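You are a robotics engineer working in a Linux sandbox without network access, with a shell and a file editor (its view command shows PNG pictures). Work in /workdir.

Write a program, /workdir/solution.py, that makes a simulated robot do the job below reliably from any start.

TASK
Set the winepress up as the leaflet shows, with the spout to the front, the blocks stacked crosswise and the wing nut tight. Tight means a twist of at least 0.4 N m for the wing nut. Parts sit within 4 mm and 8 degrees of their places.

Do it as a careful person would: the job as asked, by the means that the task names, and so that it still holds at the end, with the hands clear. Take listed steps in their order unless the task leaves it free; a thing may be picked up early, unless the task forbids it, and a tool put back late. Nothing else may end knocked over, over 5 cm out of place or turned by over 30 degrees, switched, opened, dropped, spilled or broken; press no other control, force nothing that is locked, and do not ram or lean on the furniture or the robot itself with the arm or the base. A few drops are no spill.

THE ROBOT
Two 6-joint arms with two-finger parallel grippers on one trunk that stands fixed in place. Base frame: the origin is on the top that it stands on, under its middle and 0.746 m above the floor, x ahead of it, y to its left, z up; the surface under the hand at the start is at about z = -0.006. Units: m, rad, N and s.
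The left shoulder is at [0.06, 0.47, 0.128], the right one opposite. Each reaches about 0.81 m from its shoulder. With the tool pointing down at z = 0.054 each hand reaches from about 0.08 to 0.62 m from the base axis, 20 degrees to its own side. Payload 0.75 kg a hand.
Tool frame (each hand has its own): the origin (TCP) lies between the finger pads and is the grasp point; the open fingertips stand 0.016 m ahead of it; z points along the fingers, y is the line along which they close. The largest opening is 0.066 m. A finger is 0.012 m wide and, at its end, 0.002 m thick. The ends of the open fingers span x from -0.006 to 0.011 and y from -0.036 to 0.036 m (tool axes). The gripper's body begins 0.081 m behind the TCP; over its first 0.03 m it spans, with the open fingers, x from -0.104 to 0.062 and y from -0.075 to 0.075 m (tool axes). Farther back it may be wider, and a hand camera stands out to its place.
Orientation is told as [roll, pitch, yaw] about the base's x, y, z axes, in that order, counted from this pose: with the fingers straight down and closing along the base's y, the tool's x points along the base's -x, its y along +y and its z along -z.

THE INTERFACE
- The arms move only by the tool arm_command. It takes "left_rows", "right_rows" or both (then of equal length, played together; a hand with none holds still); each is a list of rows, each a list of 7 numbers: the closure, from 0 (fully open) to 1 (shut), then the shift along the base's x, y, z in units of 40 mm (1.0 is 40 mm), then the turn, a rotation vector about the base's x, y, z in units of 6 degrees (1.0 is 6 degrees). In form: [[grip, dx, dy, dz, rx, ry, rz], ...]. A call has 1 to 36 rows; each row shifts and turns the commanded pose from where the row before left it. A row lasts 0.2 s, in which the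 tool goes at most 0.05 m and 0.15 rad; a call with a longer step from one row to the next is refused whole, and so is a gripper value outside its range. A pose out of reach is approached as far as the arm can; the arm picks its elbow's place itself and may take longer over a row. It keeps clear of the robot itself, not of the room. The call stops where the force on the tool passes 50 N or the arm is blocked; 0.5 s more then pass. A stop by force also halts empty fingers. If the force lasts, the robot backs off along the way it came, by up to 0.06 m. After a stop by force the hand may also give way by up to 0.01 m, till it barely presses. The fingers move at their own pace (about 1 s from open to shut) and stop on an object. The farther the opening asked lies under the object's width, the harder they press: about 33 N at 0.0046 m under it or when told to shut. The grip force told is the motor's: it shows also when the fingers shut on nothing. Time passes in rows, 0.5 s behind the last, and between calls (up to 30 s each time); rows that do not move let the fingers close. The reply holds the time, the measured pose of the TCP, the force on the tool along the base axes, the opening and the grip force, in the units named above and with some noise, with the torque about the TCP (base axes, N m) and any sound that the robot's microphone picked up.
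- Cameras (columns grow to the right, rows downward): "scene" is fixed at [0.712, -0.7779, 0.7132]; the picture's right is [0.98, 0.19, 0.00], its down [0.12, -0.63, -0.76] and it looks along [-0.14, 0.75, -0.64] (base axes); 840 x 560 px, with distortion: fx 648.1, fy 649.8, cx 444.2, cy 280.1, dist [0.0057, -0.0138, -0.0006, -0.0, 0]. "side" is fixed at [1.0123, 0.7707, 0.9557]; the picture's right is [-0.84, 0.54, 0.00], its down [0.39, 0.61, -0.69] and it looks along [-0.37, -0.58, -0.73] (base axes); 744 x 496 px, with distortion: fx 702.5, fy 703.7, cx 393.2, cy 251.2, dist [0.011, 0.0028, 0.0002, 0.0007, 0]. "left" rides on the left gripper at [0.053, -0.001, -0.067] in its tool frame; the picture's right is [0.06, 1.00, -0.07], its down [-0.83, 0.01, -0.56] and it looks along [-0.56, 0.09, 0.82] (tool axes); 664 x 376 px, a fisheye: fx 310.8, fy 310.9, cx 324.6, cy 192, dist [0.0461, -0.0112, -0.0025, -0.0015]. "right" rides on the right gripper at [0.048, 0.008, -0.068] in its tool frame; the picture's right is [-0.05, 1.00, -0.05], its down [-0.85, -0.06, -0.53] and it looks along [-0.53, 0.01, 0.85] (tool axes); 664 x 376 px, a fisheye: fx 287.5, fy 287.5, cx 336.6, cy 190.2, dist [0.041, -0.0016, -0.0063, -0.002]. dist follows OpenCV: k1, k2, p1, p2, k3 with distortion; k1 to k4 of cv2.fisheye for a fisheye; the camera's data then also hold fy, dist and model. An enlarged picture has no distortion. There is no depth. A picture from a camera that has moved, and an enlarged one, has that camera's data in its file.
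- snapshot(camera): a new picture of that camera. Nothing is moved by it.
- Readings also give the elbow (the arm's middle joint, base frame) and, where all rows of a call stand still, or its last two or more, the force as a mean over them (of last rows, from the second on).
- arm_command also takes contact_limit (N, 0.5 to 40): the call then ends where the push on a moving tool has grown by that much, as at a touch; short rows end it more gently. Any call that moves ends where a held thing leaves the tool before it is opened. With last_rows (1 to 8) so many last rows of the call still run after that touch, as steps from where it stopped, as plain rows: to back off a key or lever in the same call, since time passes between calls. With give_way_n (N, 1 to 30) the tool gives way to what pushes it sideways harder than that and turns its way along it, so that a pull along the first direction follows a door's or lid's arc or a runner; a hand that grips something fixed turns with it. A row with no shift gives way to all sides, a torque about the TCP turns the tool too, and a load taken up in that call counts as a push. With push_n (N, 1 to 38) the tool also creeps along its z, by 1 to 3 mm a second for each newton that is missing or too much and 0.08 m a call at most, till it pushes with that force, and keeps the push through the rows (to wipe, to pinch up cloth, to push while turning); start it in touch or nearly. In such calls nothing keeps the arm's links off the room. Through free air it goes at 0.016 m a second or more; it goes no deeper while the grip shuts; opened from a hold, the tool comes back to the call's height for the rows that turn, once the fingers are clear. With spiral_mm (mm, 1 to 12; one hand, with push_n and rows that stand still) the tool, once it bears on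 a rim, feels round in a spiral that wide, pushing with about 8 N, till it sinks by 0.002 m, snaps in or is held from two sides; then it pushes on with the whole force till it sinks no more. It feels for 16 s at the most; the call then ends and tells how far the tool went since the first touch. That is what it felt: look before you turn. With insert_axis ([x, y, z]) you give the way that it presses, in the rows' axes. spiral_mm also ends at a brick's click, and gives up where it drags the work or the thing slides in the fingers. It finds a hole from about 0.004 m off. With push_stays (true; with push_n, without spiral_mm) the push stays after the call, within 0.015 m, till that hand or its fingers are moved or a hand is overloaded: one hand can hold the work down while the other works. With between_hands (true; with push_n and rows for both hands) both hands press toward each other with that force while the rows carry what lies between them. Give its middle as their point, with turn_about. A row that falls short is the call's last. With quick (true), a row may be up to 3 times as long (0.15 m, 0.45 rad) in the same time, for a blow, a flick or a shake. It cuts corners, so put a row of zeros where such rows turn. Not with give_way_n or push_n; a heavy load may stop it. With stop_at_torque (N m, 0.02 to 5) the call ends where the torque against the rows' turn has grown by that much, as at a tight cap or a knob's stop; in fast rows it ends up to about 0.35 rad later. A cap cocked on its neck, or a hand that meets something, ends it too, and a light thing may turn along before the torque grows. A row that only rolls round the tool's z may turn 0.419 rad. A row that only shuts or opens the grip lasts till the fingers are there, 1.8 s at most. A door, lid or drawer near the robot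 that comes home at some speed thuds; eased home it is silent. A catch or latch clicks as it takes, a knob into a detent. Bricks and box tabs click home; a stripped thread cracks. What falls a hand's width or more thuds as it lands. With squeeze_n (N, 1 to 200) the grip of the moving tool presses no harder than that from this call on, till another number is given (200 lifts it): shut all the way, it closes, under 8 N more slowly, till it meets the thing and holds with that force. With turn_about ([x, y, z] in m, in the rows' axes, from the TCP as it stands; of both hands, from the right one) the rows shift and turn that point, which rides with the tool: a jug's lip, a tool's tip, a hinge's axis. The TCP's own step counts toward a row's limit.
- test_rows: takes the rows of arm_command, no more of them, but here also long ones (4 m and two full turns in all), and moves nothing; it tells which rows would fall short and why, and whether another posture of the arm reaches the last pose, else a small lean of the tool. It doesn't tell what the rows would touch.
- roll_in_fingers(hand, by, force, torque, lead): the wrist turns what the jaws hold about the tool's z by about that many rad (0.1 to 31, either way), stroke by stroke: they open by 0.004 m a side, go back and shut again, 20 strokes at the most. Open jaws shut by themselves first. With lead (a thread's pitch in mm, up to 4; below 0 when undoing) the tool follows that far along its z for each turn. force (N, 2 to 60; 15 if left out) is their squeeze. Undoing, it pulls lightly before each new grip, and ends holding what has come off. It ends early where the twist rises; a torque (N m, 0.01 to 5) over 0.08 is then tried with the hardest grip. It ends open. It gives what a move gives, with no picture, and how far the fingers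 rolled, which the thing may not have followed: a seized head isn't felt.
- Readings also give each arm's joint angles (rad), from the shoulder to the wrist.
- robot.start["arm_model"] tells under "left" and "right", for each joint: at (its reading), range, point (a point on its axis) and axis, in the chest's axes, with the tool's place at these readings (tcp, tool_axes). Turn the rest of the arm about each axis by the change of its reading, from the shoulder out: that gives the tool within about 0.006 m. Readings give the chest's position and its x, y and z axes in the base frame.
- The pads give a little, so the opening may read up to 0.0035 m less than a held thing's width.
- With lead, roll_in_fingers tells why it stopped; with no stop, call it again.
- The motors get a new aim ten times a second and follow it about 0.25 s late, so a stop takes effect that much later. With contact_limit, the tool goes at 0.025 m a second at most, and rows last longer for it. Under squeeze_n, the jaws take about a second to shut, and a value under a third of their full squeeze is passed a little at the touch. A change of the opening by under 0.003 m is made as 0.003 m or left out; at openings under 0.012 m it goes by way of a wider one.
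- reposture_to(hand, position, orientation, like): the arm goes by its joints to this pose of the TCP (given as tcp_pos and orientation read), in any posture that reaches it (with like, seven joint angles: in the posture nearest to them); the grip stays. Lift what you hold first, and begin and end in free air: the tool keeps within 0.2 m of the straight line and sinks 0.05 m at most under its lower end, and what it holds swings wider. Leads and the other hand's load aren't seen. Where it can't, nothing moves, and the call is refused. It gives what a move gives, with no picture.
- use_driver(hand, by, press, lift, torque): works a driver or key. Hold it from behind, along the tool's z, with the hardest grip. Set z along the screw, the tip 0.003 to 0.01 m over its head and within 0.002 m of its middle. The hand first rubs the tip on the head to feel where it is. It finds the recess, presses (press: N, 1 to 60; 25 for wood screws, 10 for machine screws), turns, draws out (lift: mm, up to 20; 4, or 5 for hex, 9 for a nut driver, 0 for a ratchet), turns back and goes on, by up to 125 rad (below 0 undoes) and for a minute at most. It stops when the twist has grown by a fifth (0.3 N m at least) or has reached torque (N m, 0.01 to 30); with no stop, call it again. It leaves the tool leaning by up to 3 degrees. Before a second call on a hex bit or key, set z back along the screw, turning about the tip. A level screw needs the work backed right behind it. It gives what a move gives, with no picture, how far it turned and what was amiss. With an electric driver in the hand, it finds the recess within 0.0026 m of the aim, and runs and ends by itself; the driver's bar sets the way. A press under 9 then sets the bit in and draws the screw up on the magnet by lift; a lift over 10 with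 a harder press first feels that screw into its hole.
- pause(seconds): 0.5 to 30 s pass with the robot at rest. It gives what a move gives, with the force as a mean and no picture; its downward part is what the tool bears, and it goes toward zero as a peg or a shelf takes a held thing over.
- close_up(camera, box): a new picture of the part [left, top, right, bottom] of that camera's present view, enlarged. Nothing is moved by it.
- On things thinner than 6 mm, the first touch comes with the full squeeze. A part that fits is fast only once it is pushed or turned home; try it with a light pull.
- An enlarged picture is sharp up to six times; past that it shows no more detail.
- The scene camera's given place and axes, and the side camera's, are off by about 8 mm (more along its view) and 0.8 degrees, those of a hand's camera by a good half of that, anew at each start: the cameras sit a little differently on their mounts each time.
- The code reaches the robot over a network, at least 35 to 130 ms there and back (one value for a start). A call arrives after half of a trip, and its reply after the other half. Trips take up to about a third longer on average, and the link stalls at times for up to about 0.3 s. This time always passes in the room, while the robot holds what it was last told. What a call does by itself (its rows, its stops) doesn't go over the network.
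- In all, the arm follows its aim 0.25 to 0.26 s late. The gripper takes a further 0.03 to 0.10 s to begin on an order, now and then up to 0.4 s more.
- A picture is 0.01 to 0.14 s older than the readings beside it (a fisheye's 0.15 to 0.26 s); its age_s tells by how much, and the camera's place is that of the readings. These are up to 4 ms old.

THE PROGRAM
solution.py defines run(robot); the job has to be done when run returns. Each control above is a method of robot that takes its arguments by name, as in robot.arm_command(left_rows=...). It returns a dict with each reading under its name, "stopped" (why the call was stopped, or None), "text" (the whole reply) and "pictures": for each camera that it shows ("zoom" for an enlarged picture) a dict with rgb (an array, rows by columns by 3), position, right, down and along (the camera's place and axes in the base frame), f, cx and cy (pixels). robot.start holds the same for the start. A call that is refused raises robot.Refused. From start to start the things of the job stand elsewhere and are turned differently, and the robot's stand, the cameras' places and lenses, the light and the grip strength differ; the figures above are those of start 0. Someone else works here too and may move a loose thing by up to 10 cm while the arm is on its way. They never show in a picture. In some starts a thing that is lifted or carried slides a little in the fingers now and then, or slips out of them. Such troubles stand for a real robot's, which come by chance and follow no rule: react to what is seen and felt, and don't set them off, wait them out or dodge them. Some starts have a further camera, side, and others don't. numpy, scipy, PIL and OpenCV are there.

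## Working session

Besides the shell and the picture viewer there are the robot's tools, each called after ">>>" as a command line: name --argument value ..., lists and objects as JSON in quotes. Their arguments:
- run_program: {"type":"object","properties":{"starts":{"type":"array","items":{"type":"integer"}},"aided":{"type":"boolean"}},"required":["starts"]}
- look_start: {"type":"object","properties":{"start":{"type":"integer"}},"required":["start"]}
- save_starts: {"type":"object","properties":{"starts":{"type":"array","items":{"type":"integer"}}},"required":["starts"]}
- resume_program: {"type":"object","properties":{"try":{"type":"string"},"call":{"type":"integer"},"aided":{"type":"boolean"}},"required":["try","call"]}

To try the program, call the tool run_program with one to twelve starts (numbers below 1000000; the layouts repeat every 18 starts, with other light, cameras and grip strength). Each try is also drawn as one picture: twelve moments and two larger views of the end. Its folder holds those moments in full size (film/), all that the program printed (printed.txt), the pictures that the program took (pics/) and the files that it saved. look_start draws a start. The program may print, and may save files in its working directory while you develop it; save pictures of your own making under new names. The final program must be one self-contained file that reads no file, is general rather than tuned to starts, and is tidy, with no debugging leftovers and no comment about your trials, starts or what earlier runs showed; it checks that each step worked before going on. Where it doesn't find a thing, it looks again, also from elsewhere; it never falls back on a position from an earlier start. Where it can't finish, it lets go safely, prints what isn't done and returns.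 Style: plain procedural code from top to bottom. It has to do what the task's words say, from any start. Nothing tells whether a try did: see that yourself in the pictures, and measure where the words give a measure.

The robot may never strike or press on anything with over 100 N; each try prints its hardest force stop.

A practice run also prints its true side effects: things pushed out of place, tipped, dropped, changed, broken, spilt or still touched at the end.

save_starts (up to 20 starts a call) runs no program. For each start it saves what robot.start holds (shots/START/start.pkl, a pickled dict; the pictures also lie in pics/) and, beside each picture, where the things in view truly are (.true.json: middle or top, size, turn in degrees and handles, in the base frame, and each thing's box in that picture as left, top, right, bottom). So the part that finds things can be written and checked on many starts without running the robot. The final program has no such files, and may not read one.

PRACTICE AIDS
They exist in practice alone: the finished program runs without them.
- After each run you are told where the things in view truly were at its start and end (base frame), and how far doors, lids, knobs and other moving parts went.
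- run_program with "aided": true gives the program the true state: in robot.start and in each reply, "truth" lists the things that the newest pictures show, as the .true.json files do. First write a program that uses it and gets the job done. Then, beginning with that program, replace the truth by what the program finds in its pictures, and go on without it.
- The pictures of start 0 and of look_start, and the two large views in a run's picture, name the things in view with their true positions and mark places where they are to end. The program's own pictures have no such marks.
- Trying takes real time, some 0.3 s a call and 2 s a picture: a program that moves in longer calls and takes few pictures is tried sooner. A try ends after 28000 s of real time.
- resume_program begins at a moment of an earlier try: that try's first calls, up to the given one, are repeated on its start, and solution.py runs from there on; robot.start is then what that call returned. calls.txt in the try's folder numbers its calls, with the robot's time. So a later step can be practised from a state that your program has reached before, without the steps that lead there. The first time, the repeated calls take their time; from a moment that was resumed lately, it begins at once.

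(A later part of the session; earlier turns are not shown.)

```bash
cd /workdir && cat > tmp/t8.py <<'E'
__name__='x'
exec(open('dev/fake.py').read())
_b=best_plan
def best_plan(*a):
    r=_b(*a); _print('PLAN %.1f'%r[0],r[1],r[5],'goal' if r[4] is not None else r[3] is not None and r[3][:3,3]*1e3, 'at',place(r[5])[:3,3]*1e3,heading(place(r[5]))/DEG,place('stand')[:3,3]*1e3); C[0]+=1
    if C[0]>6: raise SystemExit
    return r
C=[0]
try: fake(16)
except SystemExit: pass
best_plan=_b
st,T,s=start_of(15); find_things(); find_board(0); find_leaflet(0)
_print({k:(place(k)[:3,3]*1e3,round(heading(place(k))/DEG)) for k in ('nut','stand','board')},wanted_shift())
state['belief']['stand']=frame(wanted_shift())@place('stand')
for k in PARTS[:-1]: del state['belief'][k]
hand='right'; near = bearing(hand, place("nut")[:3, 3]) + np.pi; off = wrapped(heading(place("nut")) - near, np.pi); _print(off/DEG,norm((place('nut')[:3,3]-SHOULDER[hand])[:2]))
for turning in (off, off - np.sign(off) * np.pi):
    angles = near + np.sign(turning) * np.linspace(abs(turning) + 42 * DEG, WING_LEAD, 8)
    for tilt in (25, 33, 41, 48, 55, 60):
        j=joints_for(hand, cranking(pointing(near-np.pi, tilt * DEG), angles)); ok=np.isfinite(j).all(1)
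        _print(tilt,strain(j,.5),crowding(hand,j[ok],0,obstacles('nut')),j[0])
E
python3 tmp/t8.py
```

```text
PLAN 0.2 right pan goal at [ 446.58 -341.22    8.62] 91.0 [445.98 -46.17   8.5 ]
PLAN 0.1 right pan goal at [ 446.58 -341.22   33.62] 91.00000000000001 [445.98 -46.17   8.5 ]
PLAN 4.9 left basket [350.27   0.03 260.  ] at [416.   119.     8.16] 40.0 [445.98 -46.17   8.5 ]
PLAN 4.0 left basket [350.27   0.03 260.  ] at [416.   119.    33.16] 39.999999999999986 [445.98 -46.17   8.5 ]
PLAN 4.0 left basket [350.27   0.03 260.  ] at [350.27   0.03 260.  ] -59.99999999999999 [445.98 -46.17   8.5 ]
PLAN 4.0 left basket [350.27   0.03 260.  ] at [350.27   0.03 260.  ] -59.99999999999999 [445.98 -46.17   8.5 ]
PLAN 4.0 left basket [350.27   0.03 260.  ] at [350.27   0.03 260.  ] -59.99999999999999 [445.98 -46.17   8.5 ]
{'nut': (array([654.  , -37.  ,   9.44]), -81), 'stand': (array([495.56,  56.3 ,   9.5 ]), 94), 'board': (array([515.  ,  50.  ,   9.75]), 98)} [-0.03  0.    0.  ]
62.909588675274456 0.7350680240630795
25 [inf inf inf inf inf inf inf inf] [] [0.58  nan  nan  nan  nan  nan]
33 [inf inf inf inf inf inf inf inf] [0. 0. 0.] [0.58  nan  nan  nan  nan  nan]
41 [ inf  inf  inf  inf  inf  inf  inf 1.74] [0. 0. 0. 0. 0. 0. 0.] [0.58  nan  nan  nan  nan  nan]
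48 [ inf  inf  inf 1.7  0.91 0.45 0.22 0.13] [0. 0. 0. 0. 0. 0. 0. 0.] [ 0.57  1.08  0.62  0.07  0.61 -0.1 ]
55 [ inf 1.55 0.98 0.73 0.74 0.88  inf  inf] [0. 0. 0. 0. 0. 0. 0. 0.] [ 0.57  1.    0.84  0.14  0.34 -0.17]
60 [inf inf inf inf inf inf inf inf] [0. 0. 0. 0. 0. 0. 0. 0.] [ 0.57  0.98  0.94  0.29  0.18 -0.31]
25 [inf inf inf inf inf inf inf inf] [] [0.65  nan  nan  nan  nan  nan]
33 [inf inf inf inf inf inf inf inf] [0. 0.] [0.65  nan  nan  nan  nan  nan]
41 [ inf  inf  inf  inf  inf  inf  inf 1.74] [0. 0. 0. 0.] [0.65  nan  nan  nan  nan  nan]
48 [ inf  inf  inf  inf  inf 1.06 0.34 0.13] [0. 0. 0. 0. 0. 0.] [0.65  nan  nan  nan  nan  nan]
55 [ inf  inf  inf 1.96 0.92 0.72 0.94  inf] [0. 0. 0. 0. 0. 0. 0. 0.] [ 0.65  1.15  0.54 -0.04  0.49  0.04]
60 [ inf  inf 2.61  inf  inf  inf  inf  inf] [0. 0. 0. 0. 0. 0. 0. 0.] [ 0.65  1.1   0.71 -0.06  0.29  0.07]
```

```bash
cd /workdir && cat > tmp/e.py <<'E'
exec(open('dev/ed.py').read())
sub('''norm(middle_of(name) - MEETING_POINT) < 0.02 else 0]''','''norm(middle_of(name) - skin(name).mean(0) * Z - MEETING_POINT) < 0.02 else 0]''')
redef('cranking','''
def cranking(stance, angles, height=0.0):
    """Tool poses that put the shut fingertips on the circle of the nut's wings, at these azimuths.

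    A stance is the azimuth that the fingers point to, their tilt, and how much more they tilt on the far side.
    """
    (azimuth, tilt, more), angles = stance, np.array(angles)
    tips = place("nut")[:3, 3] + swept((0.035 * scale(), 0.026 * scale() + height), angles)
    return frame(tips) @ pointing(azimuth, tilt + more * np.cos(angles - azimuth)) @ frame(-FINGERTIP)
''')
redef('crank_choices','''
def crank_choices(hand, angles):
    """The cost, the hand and the stance for each way of leading the fingertips through these azimuths."""
    tree, choices = obstacles("nut"), []
    for tilt, more in ((25, 0), (33, 0), (41, 0), (48, 0), (46, 6), (50, 6), (53, 6), (56, 7), (59, 7)):
        stance = bearing(hand, place("nut")[:3, 3]), tilt * DEG, more * DEG
        joints = joints_for(hand, cranking(stance, angles))
        if np.isfinite(strain(joints, 0.5)).all():
            choices.append(((strain(joints, 0.5) + 3 * crowding(hand, joints, 0, tree)).max() + (tilt + more) / 40, hand, stance))
    return choices
''')
s=open('src/h_nut.py').read().replace('turn_of_tool','stance'); open('src/h_nut.py','w').write(s)
E
python3 tmp/e.py; cat > tmp/t8.py <<'E'
__name__='x'
exec(open('dev/fake.py').read())
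st,T,s=start_of(16); find_things(); find_board(0); find_leaflet(0)
_print({k:(place(k)[:3,3]*1e3,round(heading(place(k))/DEG)) for k in ('basket','stand','leaflet')},wanted_shift())
state['belief']['stand']=frame(wanted_shift())@place('stand')
state['belief']['pan']=on_stand(places('pan')[0][0])
L,gc=grips('basket'); tree=obstacles('basket'); P=pinches('basket')
for lab,pose,rise in [('start',place('basket'),.025)]+[('goal',on_stand(g),.18) for g in places('basket')[0]]:
    tools=pose@L; c=strains(tools,rise*(rise>.1),.6,1)
    for h in (0,1):
        ok=np.flatnonzero(np.isfinite(c[h]))
        if len(ok)==0: continue
        cr=grip_crowding('basket',pose,HANDS[h],tools[ok],rise,tree); o=np.argsort(c[h,ok]+cr)[:9]
        _print(lab,HANDS[h],[f"a{P[ok[i]//9][3]}/{np.degrees(np.arctan2(P[ok[i]//9][1],P[ok[i]//9][0])):.0f} t{TILTS[ok[i]%9]/DEG:.0f} {c[h,ok[i]]:.1f}+{cr[i]:.1f}" for i in o])
E
export OMP_NUM_THREADS=1 OPENBLAS_NUM_THREADS=1; python3 tmp/t8.py; (python3 dev/fake.py 15 12 & sleep 2; python3 dev/fake.py 16 1; wait) | cut -c1-400
```

```text
{'basket': (array([416.  , 119.  ,   8.16]), 40), 'stand': (array([465.98, -96.17,   8.5 ]), 80), 'leaflet': (array([202. , -98. ,  -2.5]), 94)} [-0.02  0.05  0.  ]
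start left ['a0/90 t0 0.0+0.0', 'a180/90 t0 0.0+0.0', 'a0/90 t-15 0.0+0.0', 'a30/120 t0 0.0+0.0', 'a15/105 t0 0.0+0.0', 'a195/105 t0 0.0+0.0', 'a-30/60 t0 0.0+0.0', 'a210/120 t0 0.0+0.0', 'a225/135 t0 0.0+0.0']
start right ['a45/135 t61 16.1+4.5', 'a45/135 t52 21.8+1.9', 'a360/-90 t52 22.3+3.7', 'a60/150 t52 27.7+2.3', 'a30/120 t52 25.0+5.0', 'a45/135 t45 29.4+3.1', 'a60/150 t61 22.2+11.3', 'a360/-90 t45 30.1+4.2', 'a345/-105 t52 23.6+12.1']
goal left ['a195/105 t61 0.8+3.8', 'a240/150 t61 8.8+3.9']
goal right ['a0/90 t45 0.0+0.1', 'a300/-150 t45 0.0+0.2', 'a0/90 t52 0.0+0.6', 'a-15/75 t45 0.4+0.3', 'a15/105 t52 0.0+0.7', 'a15/105 t45 0.6+0.2', 'a330/-120 t45 0.6+0.3', 'a315/-135 t45 0.7+0.3', 'a-30/60 t45 0.8+0.2']
goal left ['a375/-75 t61 0.8+3.6', 'a420/-30 t61 8.8+3.7']
goal right ['a120/30 t45 0.0+0.1', 'a180/-90 t45 0.0+0.3', 'a165/-105 t45 0.4+0.3', 'a195/-75 t52 0.0+0.7', 'a120/30 t52 0.1+0.7', 'a180/-90 t52 0.0+0.8', 'a150/60 t45 0.6+0.2', 'a165/75 t52 0.1+0.7', 'a195/-75 t45 0.6+0.2']
16 stR52 paR37 (4.9) baL52 >R52 moR52 (4.5) moR45 [Mishap: no free way for the right arm.] [Mishap: no free way for the right arm.] [Mishap: no free way for the right arm.] [Mishap: no free way for the right arm.] [Mishap: no free way for the right arm.] [Mishap: no free way for the right arm.] [Mishap: no free way for the right arm.] [Giving up: no free way for the right arm.] ~ [Not done: the haTraceback (most recent call last):
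  File "/workdir/dev/fake.py", line 53, in <module>
    for n in sys.argv[1:]: fake(int(n))
                           ~~~~^^^^^^^^
  File "/workdir/dev/fake.py", line 49, in fake
    run(types.SimpleNamespace(start=st,Refused=Refused)); _print(n,*OUT,N[0],'moves %.0fs'%(time.time()-t),flush=True)
    ~~~^^^^^^^^^^^^^^^^^^^^^^^^^^^^^^^^^^^^^^^^^^^^^^^^^
  File "/workdir/dev/sol.py", line 1929, in run
    attempt(fill, step)
    ~~~~~~~^^^^^^^^^^^^
  File "/workdir/dev/sol.py", line 1878, in attempt
    return step(*arguments)
  File "/workdir/dev/sol.py", line 1579, in fill
    advance(step)
    ~~~~~~~^^^^^^
  File "/workdir/dev/sol.py", line 1556, in advance
    if cost > 4 and name == "nut" and not begun and points_nut():
                                                    ~~~~~~~~~~^^
  File "/workdir/dev/sol.py", line 1691, in points_nut
    ready_to_crank(hand, stance, angles)
    ~~~~~~~~~~~~~~^^^^^^^^^^^^^^^^^^^^^^
  File "/workdir/dev/fake.py", line 23, in ready_to_crank
    def ready_to_crank(h,t,a): OUT.append(f'crank{h[0].upper()}{np.degrees(np.arccos(-t[2,2])):.0f}'); _rtc(h,t,a)
                                                                                      ~^^^^^
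TypeError: tuple indices must be integers or slices, not tuple
Traceback (most recent call last):
  File "/workdir/dev/fake.py", line 53, in <module>
    for n in sys.argv[1:]: fake(int(n))
                           ~~~~^^^^^^^^
  File "/workdir/dev/fake.py", line 49, in fake
    run(types.SimpleNamespace(start=st,Refused=Refused)); _print(n,*OUT,N[0],'moves %.0fs'%(time.time()-t),flush=True)
    ~~~^^^^^^^^^^^^^^^^^^^^^^^^^^^^^^^^^^^^^^^^^^^^^^^^^
  File "/workdir/dev/sol.py", line 1929, in run
    attempt(fill, step)
    ~~~~~~~^^^^^^^^^^^^
  File "/workdir/dev/sol.py", line 1878, in attempt
    return step(*arguments)
  File "/workdir/dev/sol.py", line 1579, in fill
    advance(step)
    ~~~~~~~^^^^^^
  File "/workdir/dev/sol.py", line 1556, in advance
    if cost > 4 and name == "nut" and not begun and points_nut():
                                                    ~~~~~~~~~~^^
  File "/workdir/dev/sol.py", line 1691, in points_nut
    ready_to_crank(hand, stance, angles)
    ~~~~~~~~~~~~~~^^^^^^^^^^^^^^^^^^^^^^
  File "/workdir/dev/fake.py", line 23, in ready_to_crank
    def ready_to_crank(h,t,a): OUT.append(f'crank{h[0].upper()}{np.degrees(np.arccos(-t[2,2])):.0f}'); _rtc(h,t,a)
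                                                                                      ~^^^^^
TypeError: tuple indices must be integers or slices, not tuple
```

```bash
cd /workdir && sed -i 's/{np.degrees(np.arccos(-t\[2,2\])):.0f}/{t[1]\/DEG:.0f}/' dev/fake.py && cat > tmp/t8.py <<'E'
__name__='x'
exec(open('dev/fake.py').read())
_t=travel
def travel(h,p):
    try: _t(h,p)
    except Trouble:
        import traceback; _print([f.name for f in traceback.extract_stack()][-4:],h,held(h),tool(h)[:3,3],p[:3,3],tool(other(h))[:3,3]); e=np.array([read_joints(h),joints_for(h,p)]); _print(e,least_room(h,e,reading(h,'finger_gap'),obstacles(held(h)))*1e3,arms_apart(h,e,read_joints(other(h))))
        pickle.dump(({k:v for k,v in state.items() if k!='robot'},h,p),open('tmp/st.pkl','wb')); raise SystemExit
fake(16)
E
export OMP_NUM_THREADS=1 OPENBLAS_NUM_THREADS=1; (python3 dev/fake.py 15 12 1 & sleep 2; python3 tmp/t8.py; wait) 2>&1 | cut -c1-400
```

```text
['fill', 'advance', 'put_on', 'travel'] right moon 1 [ 0.38 -0.5   0.06] [ 0.43 -0.03  0.17] [0.28 0.18 0.3 ]
[[-0.54 -0.04  2.46  1.15  0.83 -2.13]
 [ 1.11  0.62  1.02 -0.78  1.32  1.42]] [25.39  0.8 ] 0.1260249611478139
15 stL52 paR45 >L37 baL45 (4.5) moR45 >L45 (7.6) moR37 (7.1) ~ moL45 moL45 blL52 blL52 blL45 (4.7) blL15 ~ blL52 plL37 (inf) crankR56 (4.1) nuR45 crankL41 nuL45 OK 238 moves 58s
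12 stR52 paR45 baL52 moR45 (8.4) moR37 (8.0) ~ (4.8) moR45 (4.1) >L45 moL52 blL52 blL45 >R45 blL52 blL45 plL52 (inf) crankR46 nuR45 crankR48 nuL52 OK 225 moves 39s
1 stL52 paR45 >L45 baL45 moR45 (7.8) moR0 (7.6) ~ moL46 blL52 blL52 blL52 blL45 >R52 plL52 (8.2) crankR33 nuR45 crankL48 nuR52 OK 216 moves 40s
```

```bash
cd /workdir && cat > tmp/t8.py <<'E'
__name__='x'
exec(open('dev/fake.py').read())
S,h,p=pickle.load(open('tmp/st.pkl','rb')); state.update(S); tree=obstacles(held(h)); e=joints_for(h,p)
_print(place('stand')[:3,3],(p@state['belief'][held(h)])[:3,3],p[:3,2])
for w in exits(h,e,tree):
    path=route(h,w,.012); _print(len(w),tool(h,w[-1])[:3,3],(least_room(h,path,.014,tree)*1e3).round())
tips,balls,r=room(h,e[None],.014,tree,.03); _print(balls.argmin(),balls.min(),len(r),r[balls.argmin()],body(h,e,.014)[0][balls.argmin()],tips.min())
E
python3 tmp/t8.py
```

```text
[ 0.45 -0.05  0.01] [ 0.44 -0.05  0.14] [ 0.7  -0.12 -0.71]
1 [ 0.43 -0.03  0.17] [1.]
2 [ 0.42 -0.04  0.21] [0. 1. 1. 1.]
2 [ 0.41 -0.07  0.27] [ 0.  0.  1.  0.  1.  2.  3. 13. 22. 30.]
2 [ 0.39 -0.11  0.33] [ 0.  0.  1.  1.  1.  2.  6. 17. 27. 30. 30. 30. 30. 30. 30. 30.]
2 [ 0.37 -0.16  0.39] [ 0.  0.  1.  1.  0.  3.  8. 18. 29. 30. 30. 30. 30. 30. 30. 30. 30. 30. 30. 30. 30. 30. 30.]
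2 [ 0.33 -0.22  0.45] [ 1.  0.  1.  1.  1.  1. 10. 21. 30. 30. 30. 30. 30. 30. 30. 30. 30. 30. 30. 30. 30. 30. 30. 30. 30. 30. 30. 30. 30. 30. 30.]
2 [ 0.39 -0.05  0.18] [1. 0. 1. 1. 7.]
3 [ 0.39 -0.05  0.22] [1. 0. 1. 1. 7. 6. 7. 7. 7.]
3 [ 0.38 -0.06  0.28] [ 1.  0.  1.  1.  7.  7.  7.  7.  7.  9. 16. 25. 30. 30.]
3 [ 0.37 -0.1   0.34] [ 1.  0.  1.  1.  7.  8. 10. 11. 14. 17. 24. 30. 30. 30. 30. 30. 30. 30. 30. 30.]
3 [ 0.34 -0.16  0.4 ] [ 1.  0.  1.  1.  7.  9. 11. 14. 17. 22. 30. 30. 30. 30. 30. 30. 30. 30. 30. 30. 30. 30. 30. 30. 30. 30.]
3 [ 0.31 -0.23  0.46] [ 1.  0.  1.  1.  7.  9. 12. 15. 18. 23. 30. 30. 30. 30. 30. 30. 30. 30. 30. 30. 30. 30. 30. 30. 30. 30. 30. 30. 30. 30. 30. 30. 30. 30. 30.]
51 0.020230720781080562 61 0.01 [ 0.41 -0.04  0.2 ] 0.006248104561490639
```

```bash
cd /workdir && cat > tmp/e.py <<'E'
exec(open('dev/ed.py').read())
sub('''def route(hand, corners, stride):''','''def eased(hand, pose):
    """The pose tilted outward by a few degrees if that keeps the elbow from stretching."""
    angles = np.arange(0, 11, 2) * DEG
    poses = nudged(pose, angles[:, None] * np.r_[0, 0, 0, unit(np.cross(pose[:3, 3] - SHOULDER[hand], Z))])
    return poses[(strain(joints_for(hand, poses), 0.2) + 25 * angles).argmin()]


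def route(hand, corners, stride):''')
sub('''travel(hand, lifted(hand, holding(hand, on_stand(goal @ beside, hover)), 0.018))''','''travel(hand, eased(hand, holding(hand, on_stand(goal @ beside, hover + 0.018))))''')
E
python3 tmp/e.py; export OMP_NUM_THREADS=1 OPENBLAS_NUM_THREADS=1; (python3 dev/fake.py 16 & sleep 2; python3 dev/fake.py 12; wait) 2>&1 | cut -c1-400; python3 build.py dev/tools.py dev/hooks.py
```

```text
16 stR52 paR37 (4.9) baL52 >R52 moR52 (4.5) moR45 [Mishap: no free way for the right arm.] [Mishap: no free way for the right arm.] [Mishap: no free way for the right arm.] [Mishap: no free way for the right arm.] [Mishap: no free way for the right arm.] [Mishap: no free way for the right arm.] [Mishap: no free way for the right arm.] [Giving up: no free way for the right arm.] ~ [Not done: the ha
12 stR52 paR45 baL52 moR45 (8.4) moR37 (8.0) ~ (4.8) moR45 (4.1) >L45 moL52 blL52 blL45 >R45 blL52 blL45 plL52 (inf) crankR46 nuR45 crankR48 nuL52 OK 225 moves 38s
```

```bash
cd /workdir && cp tmp/t8.py tmp/t9.py && cat > tmp/t8.py <<'E'
__name__='x'
exec(open('dev/fake.py').read())
_t=travel
def travel(h,p):
    try: _t(h,p)
    except Trouble:
        import traceback; _print([f.name for f in traceback.extract_stack()][-4:],h,held(h),tool(h)[:3,3],p[:3,3],tool(other(h))[:3,3]); e=np.array([read_joints(h),joints_for(h,p)]); _print(e,least_room(h,e,reading(h,'finger_gap'),obstacles(held(h)))*1e3,arms_apart(h,e,read_joints(other(h))))
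        pickle.dump(({k:v for k,v in state.items() if k!='robot'},h,p),open('tmp/st.pkl','wb')); raise SystemExit
fake(int(sys.argv[1]))
E
cat >> tmp/t9.py <<'E'
O=exits(h,read_joints(h),tree); I=exits(h,e,tree)
for a,b in ((3,3),(4,4),(5,5)):
    path=route(h,[O[a][-1],I[b][-1]],.03); _print((least_room(h,path,.014,tree)*1e3).round(),arms_apart(h,path,read_joints(other(h))))
    tips,balls,r=room(h,path,.014,tree,.03); i=np.unravel_index(balls.argmin(),balls.shape); _print(i,r[i[1]],body(h,path,.014)[0][i])
E
python3 tmp/t8.py 16; python3 tmp/t9.py | cut -c1-200 | sed -n '1,5p;14,30p'
```

```text
['fill', 'advance', 'put_on', 'travel'] right moon 1 [ 0.38 -0.5   0.06] [ 0.44 -0.01  0.17] [0.28 0.18 0.3 ]
[[-0.54 -0.04  2.46  1.15  0.83 -2.13]
 [ 1.11  0.71  0.86 -0.77  1.37  1.37]] [25.39 -0.03] 0.11338670957376822
[ 0.45 -0.05  0.01] [ 0.45 -0.03  0.14] [ 0.7  -0.12 -0.71]
1 [ 0.44 -0.01  0.17] [-0.]
2 [ 0.42 -0.04  0.21] [4. 1. 1. 0. 1.]
2 [ 0.41 -0.07  0.27] [ 4.  1.  1.  1.  0.  1.  4. 13. 23. 30.]
2 [ 0.39 -0.11  0.33] [ 5.  1.  1.  1.  1.  1.  3. 13. 23. 30. 30. 30. 30. 30. 30. 30. 30.]
11 -2.9843419103857405e-05 61 0.055 [ 0.17 -0.25  0.32] 0.015354930673863907
[30. 30. 30. 30. 30. 30. 30. 30. 30. 30. 30. 30. 30. 30. 30. 30. 30. 30. 30.] 0.17003001084089903
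(np.int64(0), np.int64(0)) 0.062 [ 0.06 -0.47  0.13]
[30. 30. 30. 30. 30. 30. 30. 30. 30. 30. 30. 30. 30. 30. 30. 30. 30.] 0.20759467772790702
(np.int64(0), np.int64(0)) 0.062 [ 0.06 -0.47  0.13]
[30. 30. 30. 30. 30. 30. 30. 30. 30. 30. 30. 30. 30. 30. 30.] 0.281910574203261
(np.int64(0), np.int64(0)) 0.062 [ 0.06 -0.47  0.13]
```

```bash
cd /workdir && python3 tmp/t9.py | cut -c1-140 | sed -n '8,11p'; cat > tmp/t10.py <<'E'
__name__='x'
exec(open('dev/fake.py').read())
S,h,p=pickle.load(open('tmp/st.pkl','rb')); state.update(S); tree=obstacles(held(h))
L,gc=grips('moon'); P=pinches('moon')
for g in sum(places('moon'),[]):
    pose=on_stand(g); tools=pose@L; c=strains(tools,.027,.04,1)
    for h in (0,1):
        ok=np.flatnonzero(np.isfinite(c[h]))
        if len(ok)==0: continue
        cr=grip_crowding('moon',pose,HANDS[h],tools[ok],.027,tree); o=np.argsort(c[h,ok]+cr)[:6]
        _print(heading(pose)/DEG,HANDS[h],[f"y{P[ok[i]//9][1]} a{P[ok[i]//9][3]} t{TILTS[ok[i]%9]/DEG:.0f} {c[h,ok[i]]:.1f}+{cr[i]:.1f}" for i in o])
for n in range(18):
    st,T,s=start_of(n); find_things(); find_board(0); find_leaflet(0); sh=wanted_shift(); c=place('stand')[:3,3]+sh
    _print(n,(c[:2]*1e3).round(),(sh[:2]*1e3).round(),[round(norm((c-SHOULDER[h])[:2])*1e3) for h in HANDS],'leaflet',(place('leaflet')[:2,3]*1e3).round(),'basket',(place('basket')[:2,3]*1e3).round(),'yaw %.0f'%(heading(place('stand'))/DEG))
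E
python3 tmp/t10.py
```

```text
2 [0.39 0.   0.18] [ 2.  5.  8.  8. 10.]
3 [ 0.38 -0.03  0.22] [ 2.  5.  8.  8. 10.  6.  2.  2.  4.  8.]
3 [ 0.37 -0.06  0.28] [ 2.  5.  8.  8. 10.  6.  2.  2.  4. 10. 13. 21. 30. 30. 30.]
3 [ 0.35 -0.1   0.34] [ 2.  5.  8.  8. 10.  6.  2.  2.  3.  9. 15. 24. 30. 30. 30. 30. 30. 30. 30. 30. 30.]
79.99999999999999 left ['y11 a-90 t52 0.0+0.8', 'y11 a-90 t45 0.4+0.7', 'y11 a-90 t61 0.0+1.2', 'y22 a-90 t45 0.1+1.5', 'y22 a-90 t52 0.0+1.9', 'y0 a-90 t52 0.1+2.2']
79.99999999999999 right ['y11 a-90 t45 1.2+2.7', 'y22 a-90 t45 1.0+3.3', 'y11 a-90 t52 0.3+4.0', 'y22 a-90 t52 0.2+4.9', 'y0 a-90 t45 1.4+4.6', 'y0 a-90 t52 0.4+5.7']
-100.00000000000003 left ['y-11 a90 t61 0.9+1.2', 'y-22 a90 t61 0.5+2.5', 'y0 a90 t61 1.5+2.6']
-100.00000000000003 right ['y-11 a90 t45 0.0+0.6', 'y-11 a90 t52 0.0+0.8', 'y-11 a90 t37 0.0+0.8', 'y-11 a-90 t-30 0.2+0.7', 'y-11 a90 t61 0.0+1.3', 'y-22 a-90 t-30 0.1+1.4']
0 [440.  13.] [-100.   40.] [594, 615] leaflet [221.  88.] basket [449. 200.] yaw 5
1 [456.  16.] [-20.  10.] [603, 627] leaflet [210. -77.] basket [432. 199.] yaw 95
2 [450.  47.] [-20. -40.] [575, 648] leaflet [202.  16.] basket [424. 268.] yaw 110
3 [415.   7.] [-40.  50.] [583, 595] leaflet [171. -53.] basket [433. 183.] yaw -3
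4 [461.  50.] [-70.  60.] [580, 657] leaflet [191.  59.] basket [423. 228.] yaw 88
5 [436.  18.] [-20.  10.] [588, 615] leaflet [195. -57.] basket [375. 232.] yaw 92
6 [450.  38.] [-20.   0.] [583, 640] leaflet [193. 149.] basket [435. 273.] yaw 104
7 [444.  32.] [-80.  70.] [582, 632] leaflet [ 206. -126.] basket [405. 268.] yaw 172
8 [431.  38.] [-40.  70.] [569, 628] leaflet [172. -42.] basket [377. 213.] yaw 98
9 [439. -23.] [-30.  30.] [622, 586] leaflet [ 206. -112.] basket [403. 158.] yaw 105
10 [473.  64.] [-20. -40.] [579, 675] leaflet [192.  53.] basket [390. 351.] yaw 98
11 [435.  32.] [-10.  10.] [577, 627] leaflet [186. -35.] basket [409. 264.] yaw 75
12 [457. -18.] [-80.   0.] [629, 602] leaflet [200. -45.] basket [451. 172.] yaw -107
13 [477.  63.] [-70.  20.] [583, 677] leaflet [228. 121.] basket [476. 231.] yaw -18
14 [434.  25.] [-100.   10.] [581, 621] leaflet [176.  41.] basket [394. 242.] yaw -22
15 [466.  56.] [-30.   0.] [579, 664] leaflet [193.  63.] basket [402. 252.] yaw 94
16 [446. -46.] [-20.  50.] [645, 573] leaflet [202. -98.] basket [416. 119.] yaw 80
17 [428.  23.] [-120.   10.] [579, 615] leaflet [180.  15.] basket [450. 270.] yaw -98
```

```bash
cd /workdir && cat > tmp/e.py <<'E'
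exec(open('dev/ed.py').read())
sub('''    return by_others + 0.5 * crowding(hand, joints, opening_for(name), cKDTree(apply(pose, skin(name))))
''','''    total = by_others + 0.5 * crowding(hand, joints, opening_for(name), cKDTree(apply(pose, skin(name))))
    return total + np.clip(total - 1, 0, 3)
''')
sub('''    checked = np.zeros(costs.shape, bool)
''','''    for hand, pose in state["failed"]:
        costs[:, HANDS.index(hand)] += 1.5 * np.exp(-(((tools - pose) / [0.4, 0.4, 0.4, 0.03]) ** 2).sum((2, 3)))
    checked = np.zeros(costs.shape, bool)
''')
sub('''placed=[], closure''','''placed=[], failed=[], closure''')
sub('''    if not held(other(hand)):
        stand_by(other(hand), [raised(end @ grip''','''    state["failed"].append((hand, (pose if held(hand) else place(name)) @ grip))
    if not held(other(hand)):
        stand_by(other(hand), [raised(end @ grip''')
sub('''    else:
        put_down(hand, pose)
''','''    else:
        put_down(hand, pose)
    state["failed"].pop()
''')
sub('''    """Takes a part one leg further toward a vacant place of this step."""''','''    """Takes a part one leg further toward a vacant place of this step. The leg counts as failed until it is done."""''')
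E
python3 tmp/e.py; export OMP_NUM_THREADS=1 OPENBLAS_NUM_THREADS=1; (python3 dev/fake.py 16 9 & sleep 2; python3 dev/fake.py 13 10; wait) 2>&1 | cut -c1-400; python3 build.py dev/tools.py dev/hooks.py
```

```text
16 stR52 paR37 (4.9) baL52 >R52 moR52 (6.2) moR45 (4.8) [Mishap: no free way for the right arm.] (6.3) [Mishap: no free way for the right arm.] (7.8) [Mishap: no free way for the right arm.] (8.5) ~ (5.8) moR45 (5.1) >L45 blL52 blL52 >R45 blL45 (14.2) blL46 plL52 nuR37 crankR41 nuR45 OK 215 moves 47s
13 stL52 paR45 >L45 baL45 moR52 moR15 ~ moR52 blL52 blL27 (4.1) blL45 (18.4) blL29 (14.8) ~ blL52 >R61 plL52 nuR61 crankL41 nuL45 OK 221 moves 53s
10 stL52 paR45 >L45 baL45 (5.2) moR15 (5.1) ~ moR61 (12.7) moR25 (10.6) ~ (4.7) moL45 blL27 blL37 blL45 blL52 plL52 nuR61 crankL41 nuL61 OK 217 moves 39s
9 stL52 paR37 baL52 moR45 (5.1) moR29 blL37 blL52 (5.8) blL15 (5.8) ~ blL52 >R45 (6.1) blL15 (5.9) ~ blL52 >R45 plL52 nuR45 crankR41 nuR52 OK 221 moves 68s
```

```bash
cd /workdir && python3 build.py dev/tools.py dev/hooks.py 'def draw_stand_near(): raise KeyError("stop")'
```

```text
(no output)
```

>>> run_program --starts '[34]' --aided true

```text
start 34: the program ran to its end; ended at 58 s after 21 calls; force stops 0; side effects: none; picture: runs/023_start34/film.png
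truly, at the start (base frame, m): winepress stand middle [0.448, -0.093, 0.111], turned 80.0 degrees; juice pan middle [0.459, -0.341, 0.022], turned 91.0 degrees; pulp basket middle [0.416, 0.119, 0.044], turned 40.0 degrees; half moon board middle [0.387, -0.491, 0.023], turned 132.0 degrees; half moon board middle [0.628, -0.445, 0.023], turned -160.0 degrees; press block middle [0.584, 0.051, 0.018], turned -9.0 degrees; press block middle [0.559, 0.113, 0.018], turned 16.0 degrees; press block middle [0.555, 0.177, 0.018], turned -170.0 degrees; press block middle [0.567, 0.229, 0.018], turned -156.0 degrees; pressure plate middle [0.379, 0.25, 0.02], turned -69.0 degrees; wing nut middle [0.575, -0.313, 0.025], turned 78.0 degrees; winepress leaflet middle [0.202, -0.098, 0.13], turned 94.0 degrees; winepress work board middle [0.496, -0.11, 0.003], turned 89.0 degrees
truly, at the end (base frame, m): winepress stand middle [0.448, -0.093, 0.111], turned 80.0 degrees; juice pan middle [0.459, -0.341, 0.022], turned 91.0 degrees; pulp basket middle [0.416, 0.119, 0.044], turned 40.0 degrees; half moon board middle [0.387, -0.491, 0.023], turned 132.0 degrees; half moon board middle [0.628, -0.445, 0.023], turned -160.0 degrees; press block middle [0.584, 0.051, 0.018], turned -9.0 degrees; press block middle [0.559, 0.113, 0.018], turned 16.0 degrees; press block middle [0.555, 0.177, 0.018], turned -170.0 degrees; press block middle [0.567, 0.229, 0.018], turned -156.0 degrees; pressure plate middle [0.379, 0.25, 0.02], turned -69.0 degrees; wing nut middle [0.575, -0.313, 0.025], turned 78.0 degrees; winepress leaflet middle [0.202, -0.098, 0.13], turned 94.0 degrees; winepress work board middle [0.496, -0.11, 0.003], turned 89.0 degrees
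FAILED KeyError('stop')
```

```bash
cd /workdir && W=220 ./lg 023_start34 0 999
```

```text
c1 travel left [0.0 -0.4 3.4 -0.4 -0.0 0.2]
c3 travel left [0.2 1.8 4.2 -0.9 -0.2 -0.2]
c5 travel right [0.2 0.8 -2.2 0.0 0.4 -0.1]
c7 travel right [0.6 -0.8 2.6 0.6 0.1 0.0 ]
c11 look left stand:73 pan:46 basket:70 b1:77 b2:77 b3:78 b4:78 | stand true [-0.0 0.0 0.] y0 t0 err [0.0 -0.0 0.] y0 t0
c11 look left stand:65 basket:74 b1:77 b2:54 b3:77 b4:71 | stand true [-0.0 0.0 0.] y0 t0 err [0.0 -0.0 0.] y0 t0
c11 look right stand:69 pan:42 basket:63 b1:63 b2:69 b3:72 b4:76 | stand true [-0.0 0.0 0.] y0 t0 err [0.0 -0.0 0.] y0 t0
c11 look right stand:76 pan:55 b1:76 b3:60 | stand true [-0.0 0.0 0.] y0 t0 err [0.0 -0.0 0.] y0 t0
c13 travel left [0.1 -0.7 -6.1 0.1 0.4 -0.2]
c14 look left stand:73 pan:54 basket:73 m1:50 b1:79 b2:74 b3:72 b4:69 nut:55 | stand true [-0.0 0.0 0.] y0 t0 err [0.0 -0.0 -0.] y0 t0
c16 travel right [0.2 -2.4 -0.7 0.0 0.2 0.3]
c17 look right stand:73 pan:41 basket:55 m1:74 b1:71 b2:70 b3:70 b4:55 plate:56 nut:72 | stand true [-0.0 0.0 0.] y0 t0 err [0.0 -0.0 0.] y0 t0
c18 SURVEY missing [] s 0.953/0.956 [-5.0 1.0 -2.] front -0 wall 125
c21 look left stand:75 pan:58 nut:68 | stand true [-0.0 0.0 0.] y0 t0 err [0.0 -0.0 -0.] y0 t0
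c21 look right stand:75 b1:82 b2:82 b3:86 | stand true [-0.0 0.0 0.] y0 t0 err [0.0 -0.0 0.] y0 t0
c21 look scene stand:65 pan:63 basket:88 nut:70 | stand true [-0.0 0.0 0.] y0 t0 err [0.0 -0.0 -0.] y0 t0
c21 SURVEY missing [] s 0.954/0.956 [-5.0 1.0 -2.] front -0 wall 135
c21 FAILED Traceback (most recent call last):
 File "solution.py", line 2032, in run
 try: _run(Spy(robot))
 ~~~~^^^^^^^^^^^^
 File "solution.py", line 1939, in run
 attempt(draw_stand_near)
 ~~~~~~~^^^^^^^^^^^^^^^^^
 File "solution.py", line 1890, in attempt
 return step(*arguments)
 File "solution.py", line 2069, in draw_stand_near
 def draw_stand_near(): raise KeyError("stop")
 ^^^^^^^^^^^^^^^^^^^^^^
KeyError: 'stop'
c21 PRINT FAILED KeyError('stop')
c21 END wall 135
```

```bash
cd /workdir
python3 build.py dev/tools.py dev/hooks.py
```

```text
(no output)
```

>>> run_program --starts '[34,31,33,28,27,23,30,20]' --aided true

```text
start 34: the program ran to its end; ended at 1266 s after 816 calls; force stops 0; side effects: none; picture: runs/024_start34/film.png
truly, at the start (base frame, m): winepress stand middle [0.448, -0.093, 0.111], turned 80.0 degrees; juice pan middle [0.459, -0.341, 0.022], turned 91.0 degrees; pulp basket middle [0.416, 0.119, 0.044], turned 40.0 degrees; half moon board middle [0.387, -0.491, 0.023], turned 132.0 degrees; half moon board middle [0.628, -0.445, 0.023], turned -160.0 degrees; press block middle [0.584, 0.051, 0.018], turned -9.0 degrees; press block middle [0.559, 0.113, 0.018], turned 16.0 degrees; press block middle [0.555, 0.177, 0.018], turned -170.0 degrees; press block middle [0.567, 0.229, 0.018], turned -156.0 degrees; pressure plate middle [0.379, 0.25, 0.02], turned -69.0 degrees; wing nut middle [0.575, -0.313, 0.025], turned 78.0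 degrees; winepress leaflet middle [0.202, -0.098, 0.13], turned 94.0 degrees; winepress work board middle [0.496, -0.11, 0.003], turned 89.0 degrees
truly, at the end (base frame, m): winepress stand middle [0.433, 0.008, 0.111], turned 62.0 degrees; juice pan middle [0.461, -0.003, 0.054], turned 76.0 degrees; pulp basket middle [0.449, 0.001, 0.081], turned 78.0 degrees; half moon board middle [0.443, -0.023, 0.114], turned -105.0 degrees; half moon board middle [0.454, 0.021, 0.114], turned 76.0 degrees; press block middle [0.538, 0.064, 0.018], turned -72.0 degrees; press block middle [0.431, -0.023, 0.157], turned 5.0 degrees; press block middle [0.43, 0.002, 0.137], turned 76.0 degrees; press block middle [0.606, -0.027, 0.018], turned 141.0 degrees; pressure plate middle [0.379, 0.25, 0.02], turned -69.0 degrees; wing nut middle [0.575, -0.313, 0.025], turned 78.0 degrees; winepress leaflet middle [0.202, -0.098, 0.13], turned 94.0 degrees; winepress work board middle [0.496, -0.11, 0.003], turned 89.0 degrees
Mishap: out of the left arm's reach.
Mishap: no free way for the left arm.
Mishap: the upper does not come to sit in its place.
Mishap: the fingers did not close on the block.
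Mishap: the fingers did not close on the block.
Mishap: the fingers did not close on the block.
Mishap: the fingers did not close on the block.
Mishap: the fingers did not close on the block.
Mishap: the block is not where it was.
Giving up: the block is not where it was.
Not done: the lower blocks in place, the upper blocks in place, the plate in place, the wing nut in place, the wing nut tight.

start 31: the program ran to its end; ended at 1081 s after 647 calls; force stops 0; side effects: none; picture: runs/024_start31/film.png
truly, at the start (base frame, m): winepress stand middle [0.553, 0.061, 0.115], turned -18.0 degrees; juice pan middle [0.456, -0.177, 0.025], turned -79.0 degrees; pulp basket middle [0.476, 0.231, 0.048], turned 43.0 degrees; half moon board middle [0.442, -0.321, 0.026], turned -58.0 degrees; half moon board middle [0.541, -0.36, 0.026], turned 6.0 degrees; press block middle [0.624, 0.187, 0.021], turned 25.0 degrees; press block middle [0.597, 0.217, 0.021], turned 20.0 degrees; press block middle [0.611, 0.292, 0.021], turned -158.0 degrees; press block middle [0.612, 0.354, 0.021], turned -13.0 degrees; pressure plate middle [0.486, 0.407, 0.023], turned -45.0 degrees; wing nut middle [0.623, -0.176, 0.028], turned -1.0 degrees; winepress leaflet middle [0.228, 0.121, 0.132], turned 82.0 degrees; winepress work board middle [0.527, 0.033, 0.006], turned 85.0 degrees
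truly, at the end (base frame, m): winepress stand middle [0.483, 0.068, 0.115], turned -27.0 degrees; juice pan middle [0.47, 0.04, 0.058], turned -27.0 degrees; pulp basket middle [0.475, 0.052, 0.084], turned -28.0 degrees; half moon board middle [0.453, 0.063, 0.117], turned 154.0 degrees; half moon board middle [0.496, 0.042, 0.117], turned -27.0 degrees; press block middle [0.494, 0.042, 0.16], turned -116.0 degrees; press block middle [0.467, 0.033, 0.141], turned -26.0 degrees; press block middle [0.484, 0.069, 0.141], turned 153.0 degrees; press block middle [0.455, 0.06, 0.16], turned -116.0 degrees; pressure plate middle [0.475, 0.052, 0.181], turned -162.0 degrees; wing nut middle [0.475, 0.052, 0.209], turned -101.0 degrees; winepress leaflet middle [0.228, 0.121, 0.132], turned 82.0 degrees; winepress work board middle [0.527, 0.033, 0.006], turned 85.0 degrees
The winepress is set up and its wing nut is tight.

start 33: the program ran to its end; ended at 1178 s after 691 calls; force stops 0; side effects: none; picture: runs/024_start33/film.png
truly, at the start (base frame, m): winepress stand middle [0.477, 0.055, 0.114], turned 94.0 degrees; juice pan middle [0.498, -0.132, 0.023], turned 87.0 degrees; pulp basket middle [0.402, 0.252, 0.046], turned -171.0 degrees; half moon board middle [0.461, -0.336, 0.024], turned 77.0 degrees; half moon board middle [0.614, -0.3, 0.024], turned 90.0 degrees; press block middle [0.546, 0.208, 0.019], turned 8.0 degrees; press block middle [0.53, 0.264, 0.019], turned -151.0 degrees; press block middle [0.532, 0.326, 0.019], turned 16.0 degrees; press block middle [0.544, 0.389, 0.019], turned -170.0 degrees; pressure plate middle [0.307, 0.436, 0.018], turned 65.0 degrees; wing nut middle [0.654, -0.037, 0.026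], turned -81.0 degrees; winepress leaflet middle [0.193, 0.063, 0.131], turned 93.0 degrees; winepress work board middle [0.515, 0.05, 0.004], turned 98.0 degrees
truly, at the end (base frame, m): winepress stand middle [0.456, 0.069, 0.114], turned 86.0 degrees; juice pan middle [0.488, 0.067, 0.056], turned 86.0 degrees; pulp basket middle [0.475, 0.067, 0.083], turned 87.0 degrees; half moon board middle [0.476, 0.092, 0.117], turned 86.0 degrees; half moon board middle [0.474, 0.042, 0.117], turned -94.0 degrees; press block middle [0.476, 0.088, 0.16], turned -4.0 degrees; press block middle [0.497, 0.065, 0.141], turned 86.0 degrees; press block middle [0.453, 0.069, 0.141], turned -94.0 degrees; press block middle [0.474, 0.046, 0.16], turned 176.0 degrees; pressure plate middle [0.475, 0.067, 0.181], turned -76.0 degrees; wing nut middle [0.475, 0.068, 0.209], turned -77.0 degrees; winepress leaflet middle [0.193, 0.063, 0.131], turned 93.0 degrees; winepress work board middle [0.515, 0.05, 0.004], turned 98.0 degrees
Mishap: the basket is not where it was.
Mishap: the nut is not where it was.
The winepress is set up and its wing nut is tight.

start 28: the program ran to its end; ended at 1203 s after 717 calls; force stops 0; side effects: none; picture: runs/024_start28/film.png
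truly, at the start (base frame, m): winepress stand middle [0.474, 0.101, 0.114], turned 98.0 degrees; juice pan middle [0.472, -0.122, 0.022], turned -122.0 degrees; pulp basket middle [0.39, 0.351, 0.045], turned 92.0 degrees; half moon board middle [0.457, -0.33, 0.017], turned -65.0 degrees; half moon board middle [0.628, -0.275, 0.023], turned 23.0 degrees; press block middle [0.576, 0.265, 0.018], turned 4.0 degrees; press block middle [0.586, 0.321, 0.018], turned -147.0 degrees; press block middle [0.582, 0.366, 0.018], turned 25.0 degrees; press block middle [0.54, 0.43, 0.018], turned 46.0 degrees; pressure plate middle [0.577, 0.512, 0.019], turned 167.0 degrees; wing nut middle [0.632, -0.082, 0.025], turned -5.0 degrees; winepress leaflet middle [0.192, 0.053, 0.129], turned 88.0 degrees; winepress work board middle [0.513, 0.106, 0.002], turned 94.0 degrees
truly, at the end (base frame, m): winepress stand middle [0.459, 0.076, 0.114], turned 93.0 degrees; juice pan middle [0.471, 0.089, 0.055], turned -150.0 degrees; pulp basket middle [0.477, 0.079, 0.082], turned 91.0 degrees; half moon board middle [0.477, 0.053, 0.116], turned -88.0 degrees; half moon board middle [0.476, 0.103, 0.116], turned 92.0 degrees; press block middle [0.477, 0.099, 0.16], turned 2.0 degrees; press block middle [0.479, 0.055, 0.16], turned -178.0 degrees; press block middle [0.457, 0.077, 0.141], turned -87.0 degrees; press block middle [0.498, 0.079, 0.141], turned -87.0 degrees; pressure plate middle [0.478, 0.078, 0.181], turned 82.0 degrees; wing nut middle [0.478, 0.077, 0.209], turned -124.0 degrees; winepress leaflet middle [0.192, 0.053, 0.129], turned 88.0 degrees; winepress work board middle [0.514, 0.106, 0.002], turned 94.0 degrees
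The winepress is set up and its wing nut is tight.

start 27: the program ran to its end; ended at 1188 s after 691 calls; force stops 0; side effects: none; picture: runs/024_start27/film.png
truly, at the start (base frame, m): winepress stand middle [0.451, -0.058, 0.112], turned 105.0 degrees; juice pan middle [0.463, -0.235, 0.022], turned -136.0 degrees; pulp basket middle [0.403, 0.158, 0.045], turned -93.0 degrees; half moon board middle [0.427, -0.408, 0.023], turned 55.0 degrees; half moon board middle [0.591, -0.281, 0.023], turned -162.0 degrees; press block middle [0.522, 0.101, 0.018], turned -38.0 degrees; press block middle [0.525, 0.174, 0.018], turned 8.0 degrees; press block middle [0.556, 0.221, 0.018], turned 158.0 degrees; press block middle [0.535, 0.292, 0.018], turned 142.0 degrees; pressure plate middle [0.319, 0.32, 0.019], turned 168.0 degrees; wing nut middle [0.596, -0.109, 0.025], turned -110.0 degrees; winepress leaflet middle [0.206, -0.112, 0.129], turned 90.0 degrees; winepress work board middle [0.49, -0.044, 0.002], turned 95.0 degrees
truly, at the end (base frame, m): winepress stand middle [0.424, -0.036, 0.112], turned 95.0 degrees; juice pan middle [0.455, -0.033, 0.055], turned 95.0 degrees; pulp basket middle [0.443, -0.034, 0.081], turned -85.0 degrees; half moon board middle [0.44, -0.01, 0.115], turned 94.0 degrees; half moon board middle [0.445, -0.06, 0.115], turned -86.0 degrees; press block middle [0.443, -0.056, 0.158], turned -177.0 degrees; press block middle [0.464, -0.034, 0.139], turned -86.0 degrees; press block middle [0.442, -0.014, 0.158], turned 4.0 degrees; press block middle [0.42, -0.039, 0.139], turned 94.0 degrees; pressure plate middle [0.442, -0.035, 0.179], turned 54.0 degrees; wing nut middle [0.443,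 -0.035, 0.207], turned -127.0 degrees; winepress leaflet middle [0.206, -0.112, 0.129], turned 90.0 degrees; winepress work board middle [0.49, -0.043, 0.002], turned 95.0 degrees
Mishap: the block is not where it was.
The winepress is set up and its wing nut is tight.

start 23: the program ran to its end; ended at 1043 s after 592 calls; force stops 0; side effects: none; picture: runs/024_start23/film.png
truly, at the start (base frame, m): winepress stand middle [0.437, 0.007, 0.112], turned 92.0 degrees; juice pan middle [0.443, -0.211, 0.022], turned -34.0 degrees; pulp basket middle [0.375, 0.232, 0.045], turned 124.0 degrees; half moon board middle [0.405, -0.383, 0.023], turned -157.0 degrees; half moon board middle [0.617, -0.29, 0.023], turned -171.0 degrees; press block middle [0.532, 0.137, 0.018], turned -169.0 degrees; press block middle [0.523, 0.215, 0.018], turned 1.0 degrees; press block middle [0.54, 0.28, 0.018], turned 169.0 degrees; press block middle [0.517, 0.335, 0.018], turned -22.0 degrees; pressure plate middle [0.374, 0.376, 0.02], turned 38.0 degrees; wing nut middle [0.619, -0.133, 0.025], turned -81.0 degrees; winepress leaflet middle [0.195, -0.057, 0.13], turned 91.0 degrees; winepress work board middle [0.486, 0.003, 0.003], turned 96.0 degrees
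truly, at the end (base frame, m): winepress stand middle [0.442, 0.013, 0.112], turned 85.0 degrees; juice pan middle [0.473, 0.012, 0.055], turned 85.0 degrees; pulp basket middle [0.46, 0.014, 0.082], turned 85.0 degrees; half moon board middle [0.458, -0.011, 0.115], turned -96.0 degrees; half moon board middle [0.463, 0.036, 0.115], turned 84.0 degrees; press block middle [0.459, -0.011, 0.158], turned 176.0 degrees; press block middle [0.482, 0.009, 0.139], turned -94.0 degrees; press block middle [0.438, 0.011, 0.139], turned 85.0 degrees; press block middle [0.461, 0.031, 0.158], turned 176.0 degrees; pressure plate middle [0.459, 0.011, 0.179], turned -72.0 degrees; wing nut middle [0.46, 0.011, 0.207], turned -50.0 degrees; winepress leaflet middle [0.195, -0.057, 0.13], turned 91.0 degrees; winepress work board middle [0.486, 0.003, 0.003], turned 96.0 degrees
The winepress is set up and its wing nut is tight.

start 30: the program ran to its end; ended at 1459 s after 851 calls; force stops 0; side effects: none; picture: runs/024_start30/film.png
truly, at the start (base frame, m): winepress stand middle [0.554, -0.023, 0.11], turned -107.0 degrees; juice pan middle [0.403, -0.363, 0.02], turned 12.0 degrees; pulp basket middle [0.451, 0.172, 0.043], turned -88.0 degrees; half moon board middle [0.631, -0.229, 0.021], turned 155.0 degrees; half moon board middle [0.58, -0.422, 0.017], turned -29.0 degrees; press block middle [0.615, 0.153, 0.017], turned 11.0 degrees; press block middle [0.565, 0.229, 0.017], turned 5.0 degrees; press block middle [0.576, 0.267, 0.017], turned 4.0 degrees; press block middle [0.571, 0.322, 0.017], turned 147.0 degrees; pressure plate middle [0.445, 0.368, 0.018], turned 158.0 degrees; wing nut middle [0.641, -0.127, 0.023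], turned 120.0 degrees; yellow t-shirt middle [0.382, 0.719, 0.027], its own corners (two of the hem, then the upper outer ends) [[0.46, 0.73, -0.003], [0.389, 0.716, -0.003], [0.325, 0.813, -0.004], [0.442, 0.646, -0.004]], the middle of its top edge [0.297, 0.735, 0.0], 21% lying open; winepress leaflet middle [0.2, -0.045, 0.128], turned 89.0 degrees; winepress work board middle [0.526, -0.003, 0.001], turned 94.0 degrees
truly, at the end (base frame, m): winepress stand middle [0.496, -0.032, 0.11], turned -115.0 degrees; juice pan middle [0.468, -0.018, 0.053], turned -113.0 degrees; pulp basket middle [0.479, -0.023, 0.079], turned 69.0 degrees; half moon board middle [0.469, -0.045, 0.112], turned -116.0 degrees; half moon board middle [0.49, -0.002, 0.112], turned 65.0 degrees; press block middle [0.461, -0.014, 0.136], turned -116.0 degrees; press block middle [0.498, -0.032, 0.136], turned -115.0 degrees; press block middle [0.473, -0.042, 0.155], turned -26.0 degrees; press block middle [0.489, -0.005, 0.155], turned 155.0 degrees; pressure plate middle [0.48, -0.024, 0.175], turned 57.0 degrees; wing nut middle [0.479, -0.024, 0.202], turned 154.0 degrees; winepress leaflet middle [0.2, -0.045, 0.128], turned 89.0 degrees; winepress work board middle [0.526, -0.003, 0.001], turned 94.0 degrees
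Mishap: the left arm stopped: stopped in row 6 (left hand): the held thing left the tool; the commanded pose is now the measured one.
Mishap: the nut is not where it was.
The winepress is set up and its wing nut is tight.

start 20: the program ran to its end; ended at 1067 s after 618 calls; force stops 0; side effects: none; picture: runs/024_start20/film.png
truly, at the start (base frame, m): winepress stand middle [0.453, 0.081, 0.107], turned 110.0 degrees; juice pan middle [0.454, -0.16, 0.019], turned 143.0 degrees; pulp basket middle [0.424, 0.268, 0.041], turned -81.0 degrees; half moon board middle [0.49, -0.353, 0.018], turned 150.0 degrees; half moon board middle [0.622, -0.329, 0.02], turned 61.0 degrees; press block middle [0.552, 0.234, 0.015], turned -5.0 degrees; press block middle [0.583, 0.277, 0.015], turned -169.0 degrees; press block middle [0.579, 0.326, 0.015], turned -176.0 degrees; press block middle [0.546, 0.382, 0.015], turned -165.0 degrees; pressure plate middle [0.469, 0.507, 0.011], turned 156.0 degrees; wing nut middle [0.607, -0.092, 0.022], turned 97.0 degrees; winepress leaflet middle [0.202, 0.016, 0.127], turned 99.0 degrees; winepress work board middle [0.502, 0.067, 0.0], turned 92.0 degrees
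truly, at the end (base frame, m): winepress stand middle [0.454, 0.066, 0.107], turned 103.0 degrees; juice pan middle [0.483, 0.072, 0.051], turned 104.0 degrees; pulp basket middle [0.471, 0.068, 0.077], turned -77.0 degrees; half moon board middle [0.466, 0.091, 0.11], turned 103.0 degrees; half moon board middle [0.478, 0.048, 0.11], turned -77.0 degrees; press block middle [0.468, 0.09, 0.152], turned 14.0 degrees; press block middle [0.478, 0.049, 0.152], turned 13.0 degrees; press block middle [0.493, 0.075, 0.133], turned 104.0 degrees; press block middle [0.452, 0.065, 0.133], turned 103.0 degrees; pressure plate middle [0.473, 0.071, 0.173], turned 34.0 degrees; wing nut middle [0.472, 0.07, 0.2], turned -43.0 degrees; winepress leaflet middle [0.202, 0.016, 0.127], turned 99.0 degrees; winepress work board middle [0.502, 0.064, 0.0], turned 92.0 degrees
The winepress is set up and its wing nut is tight.
```

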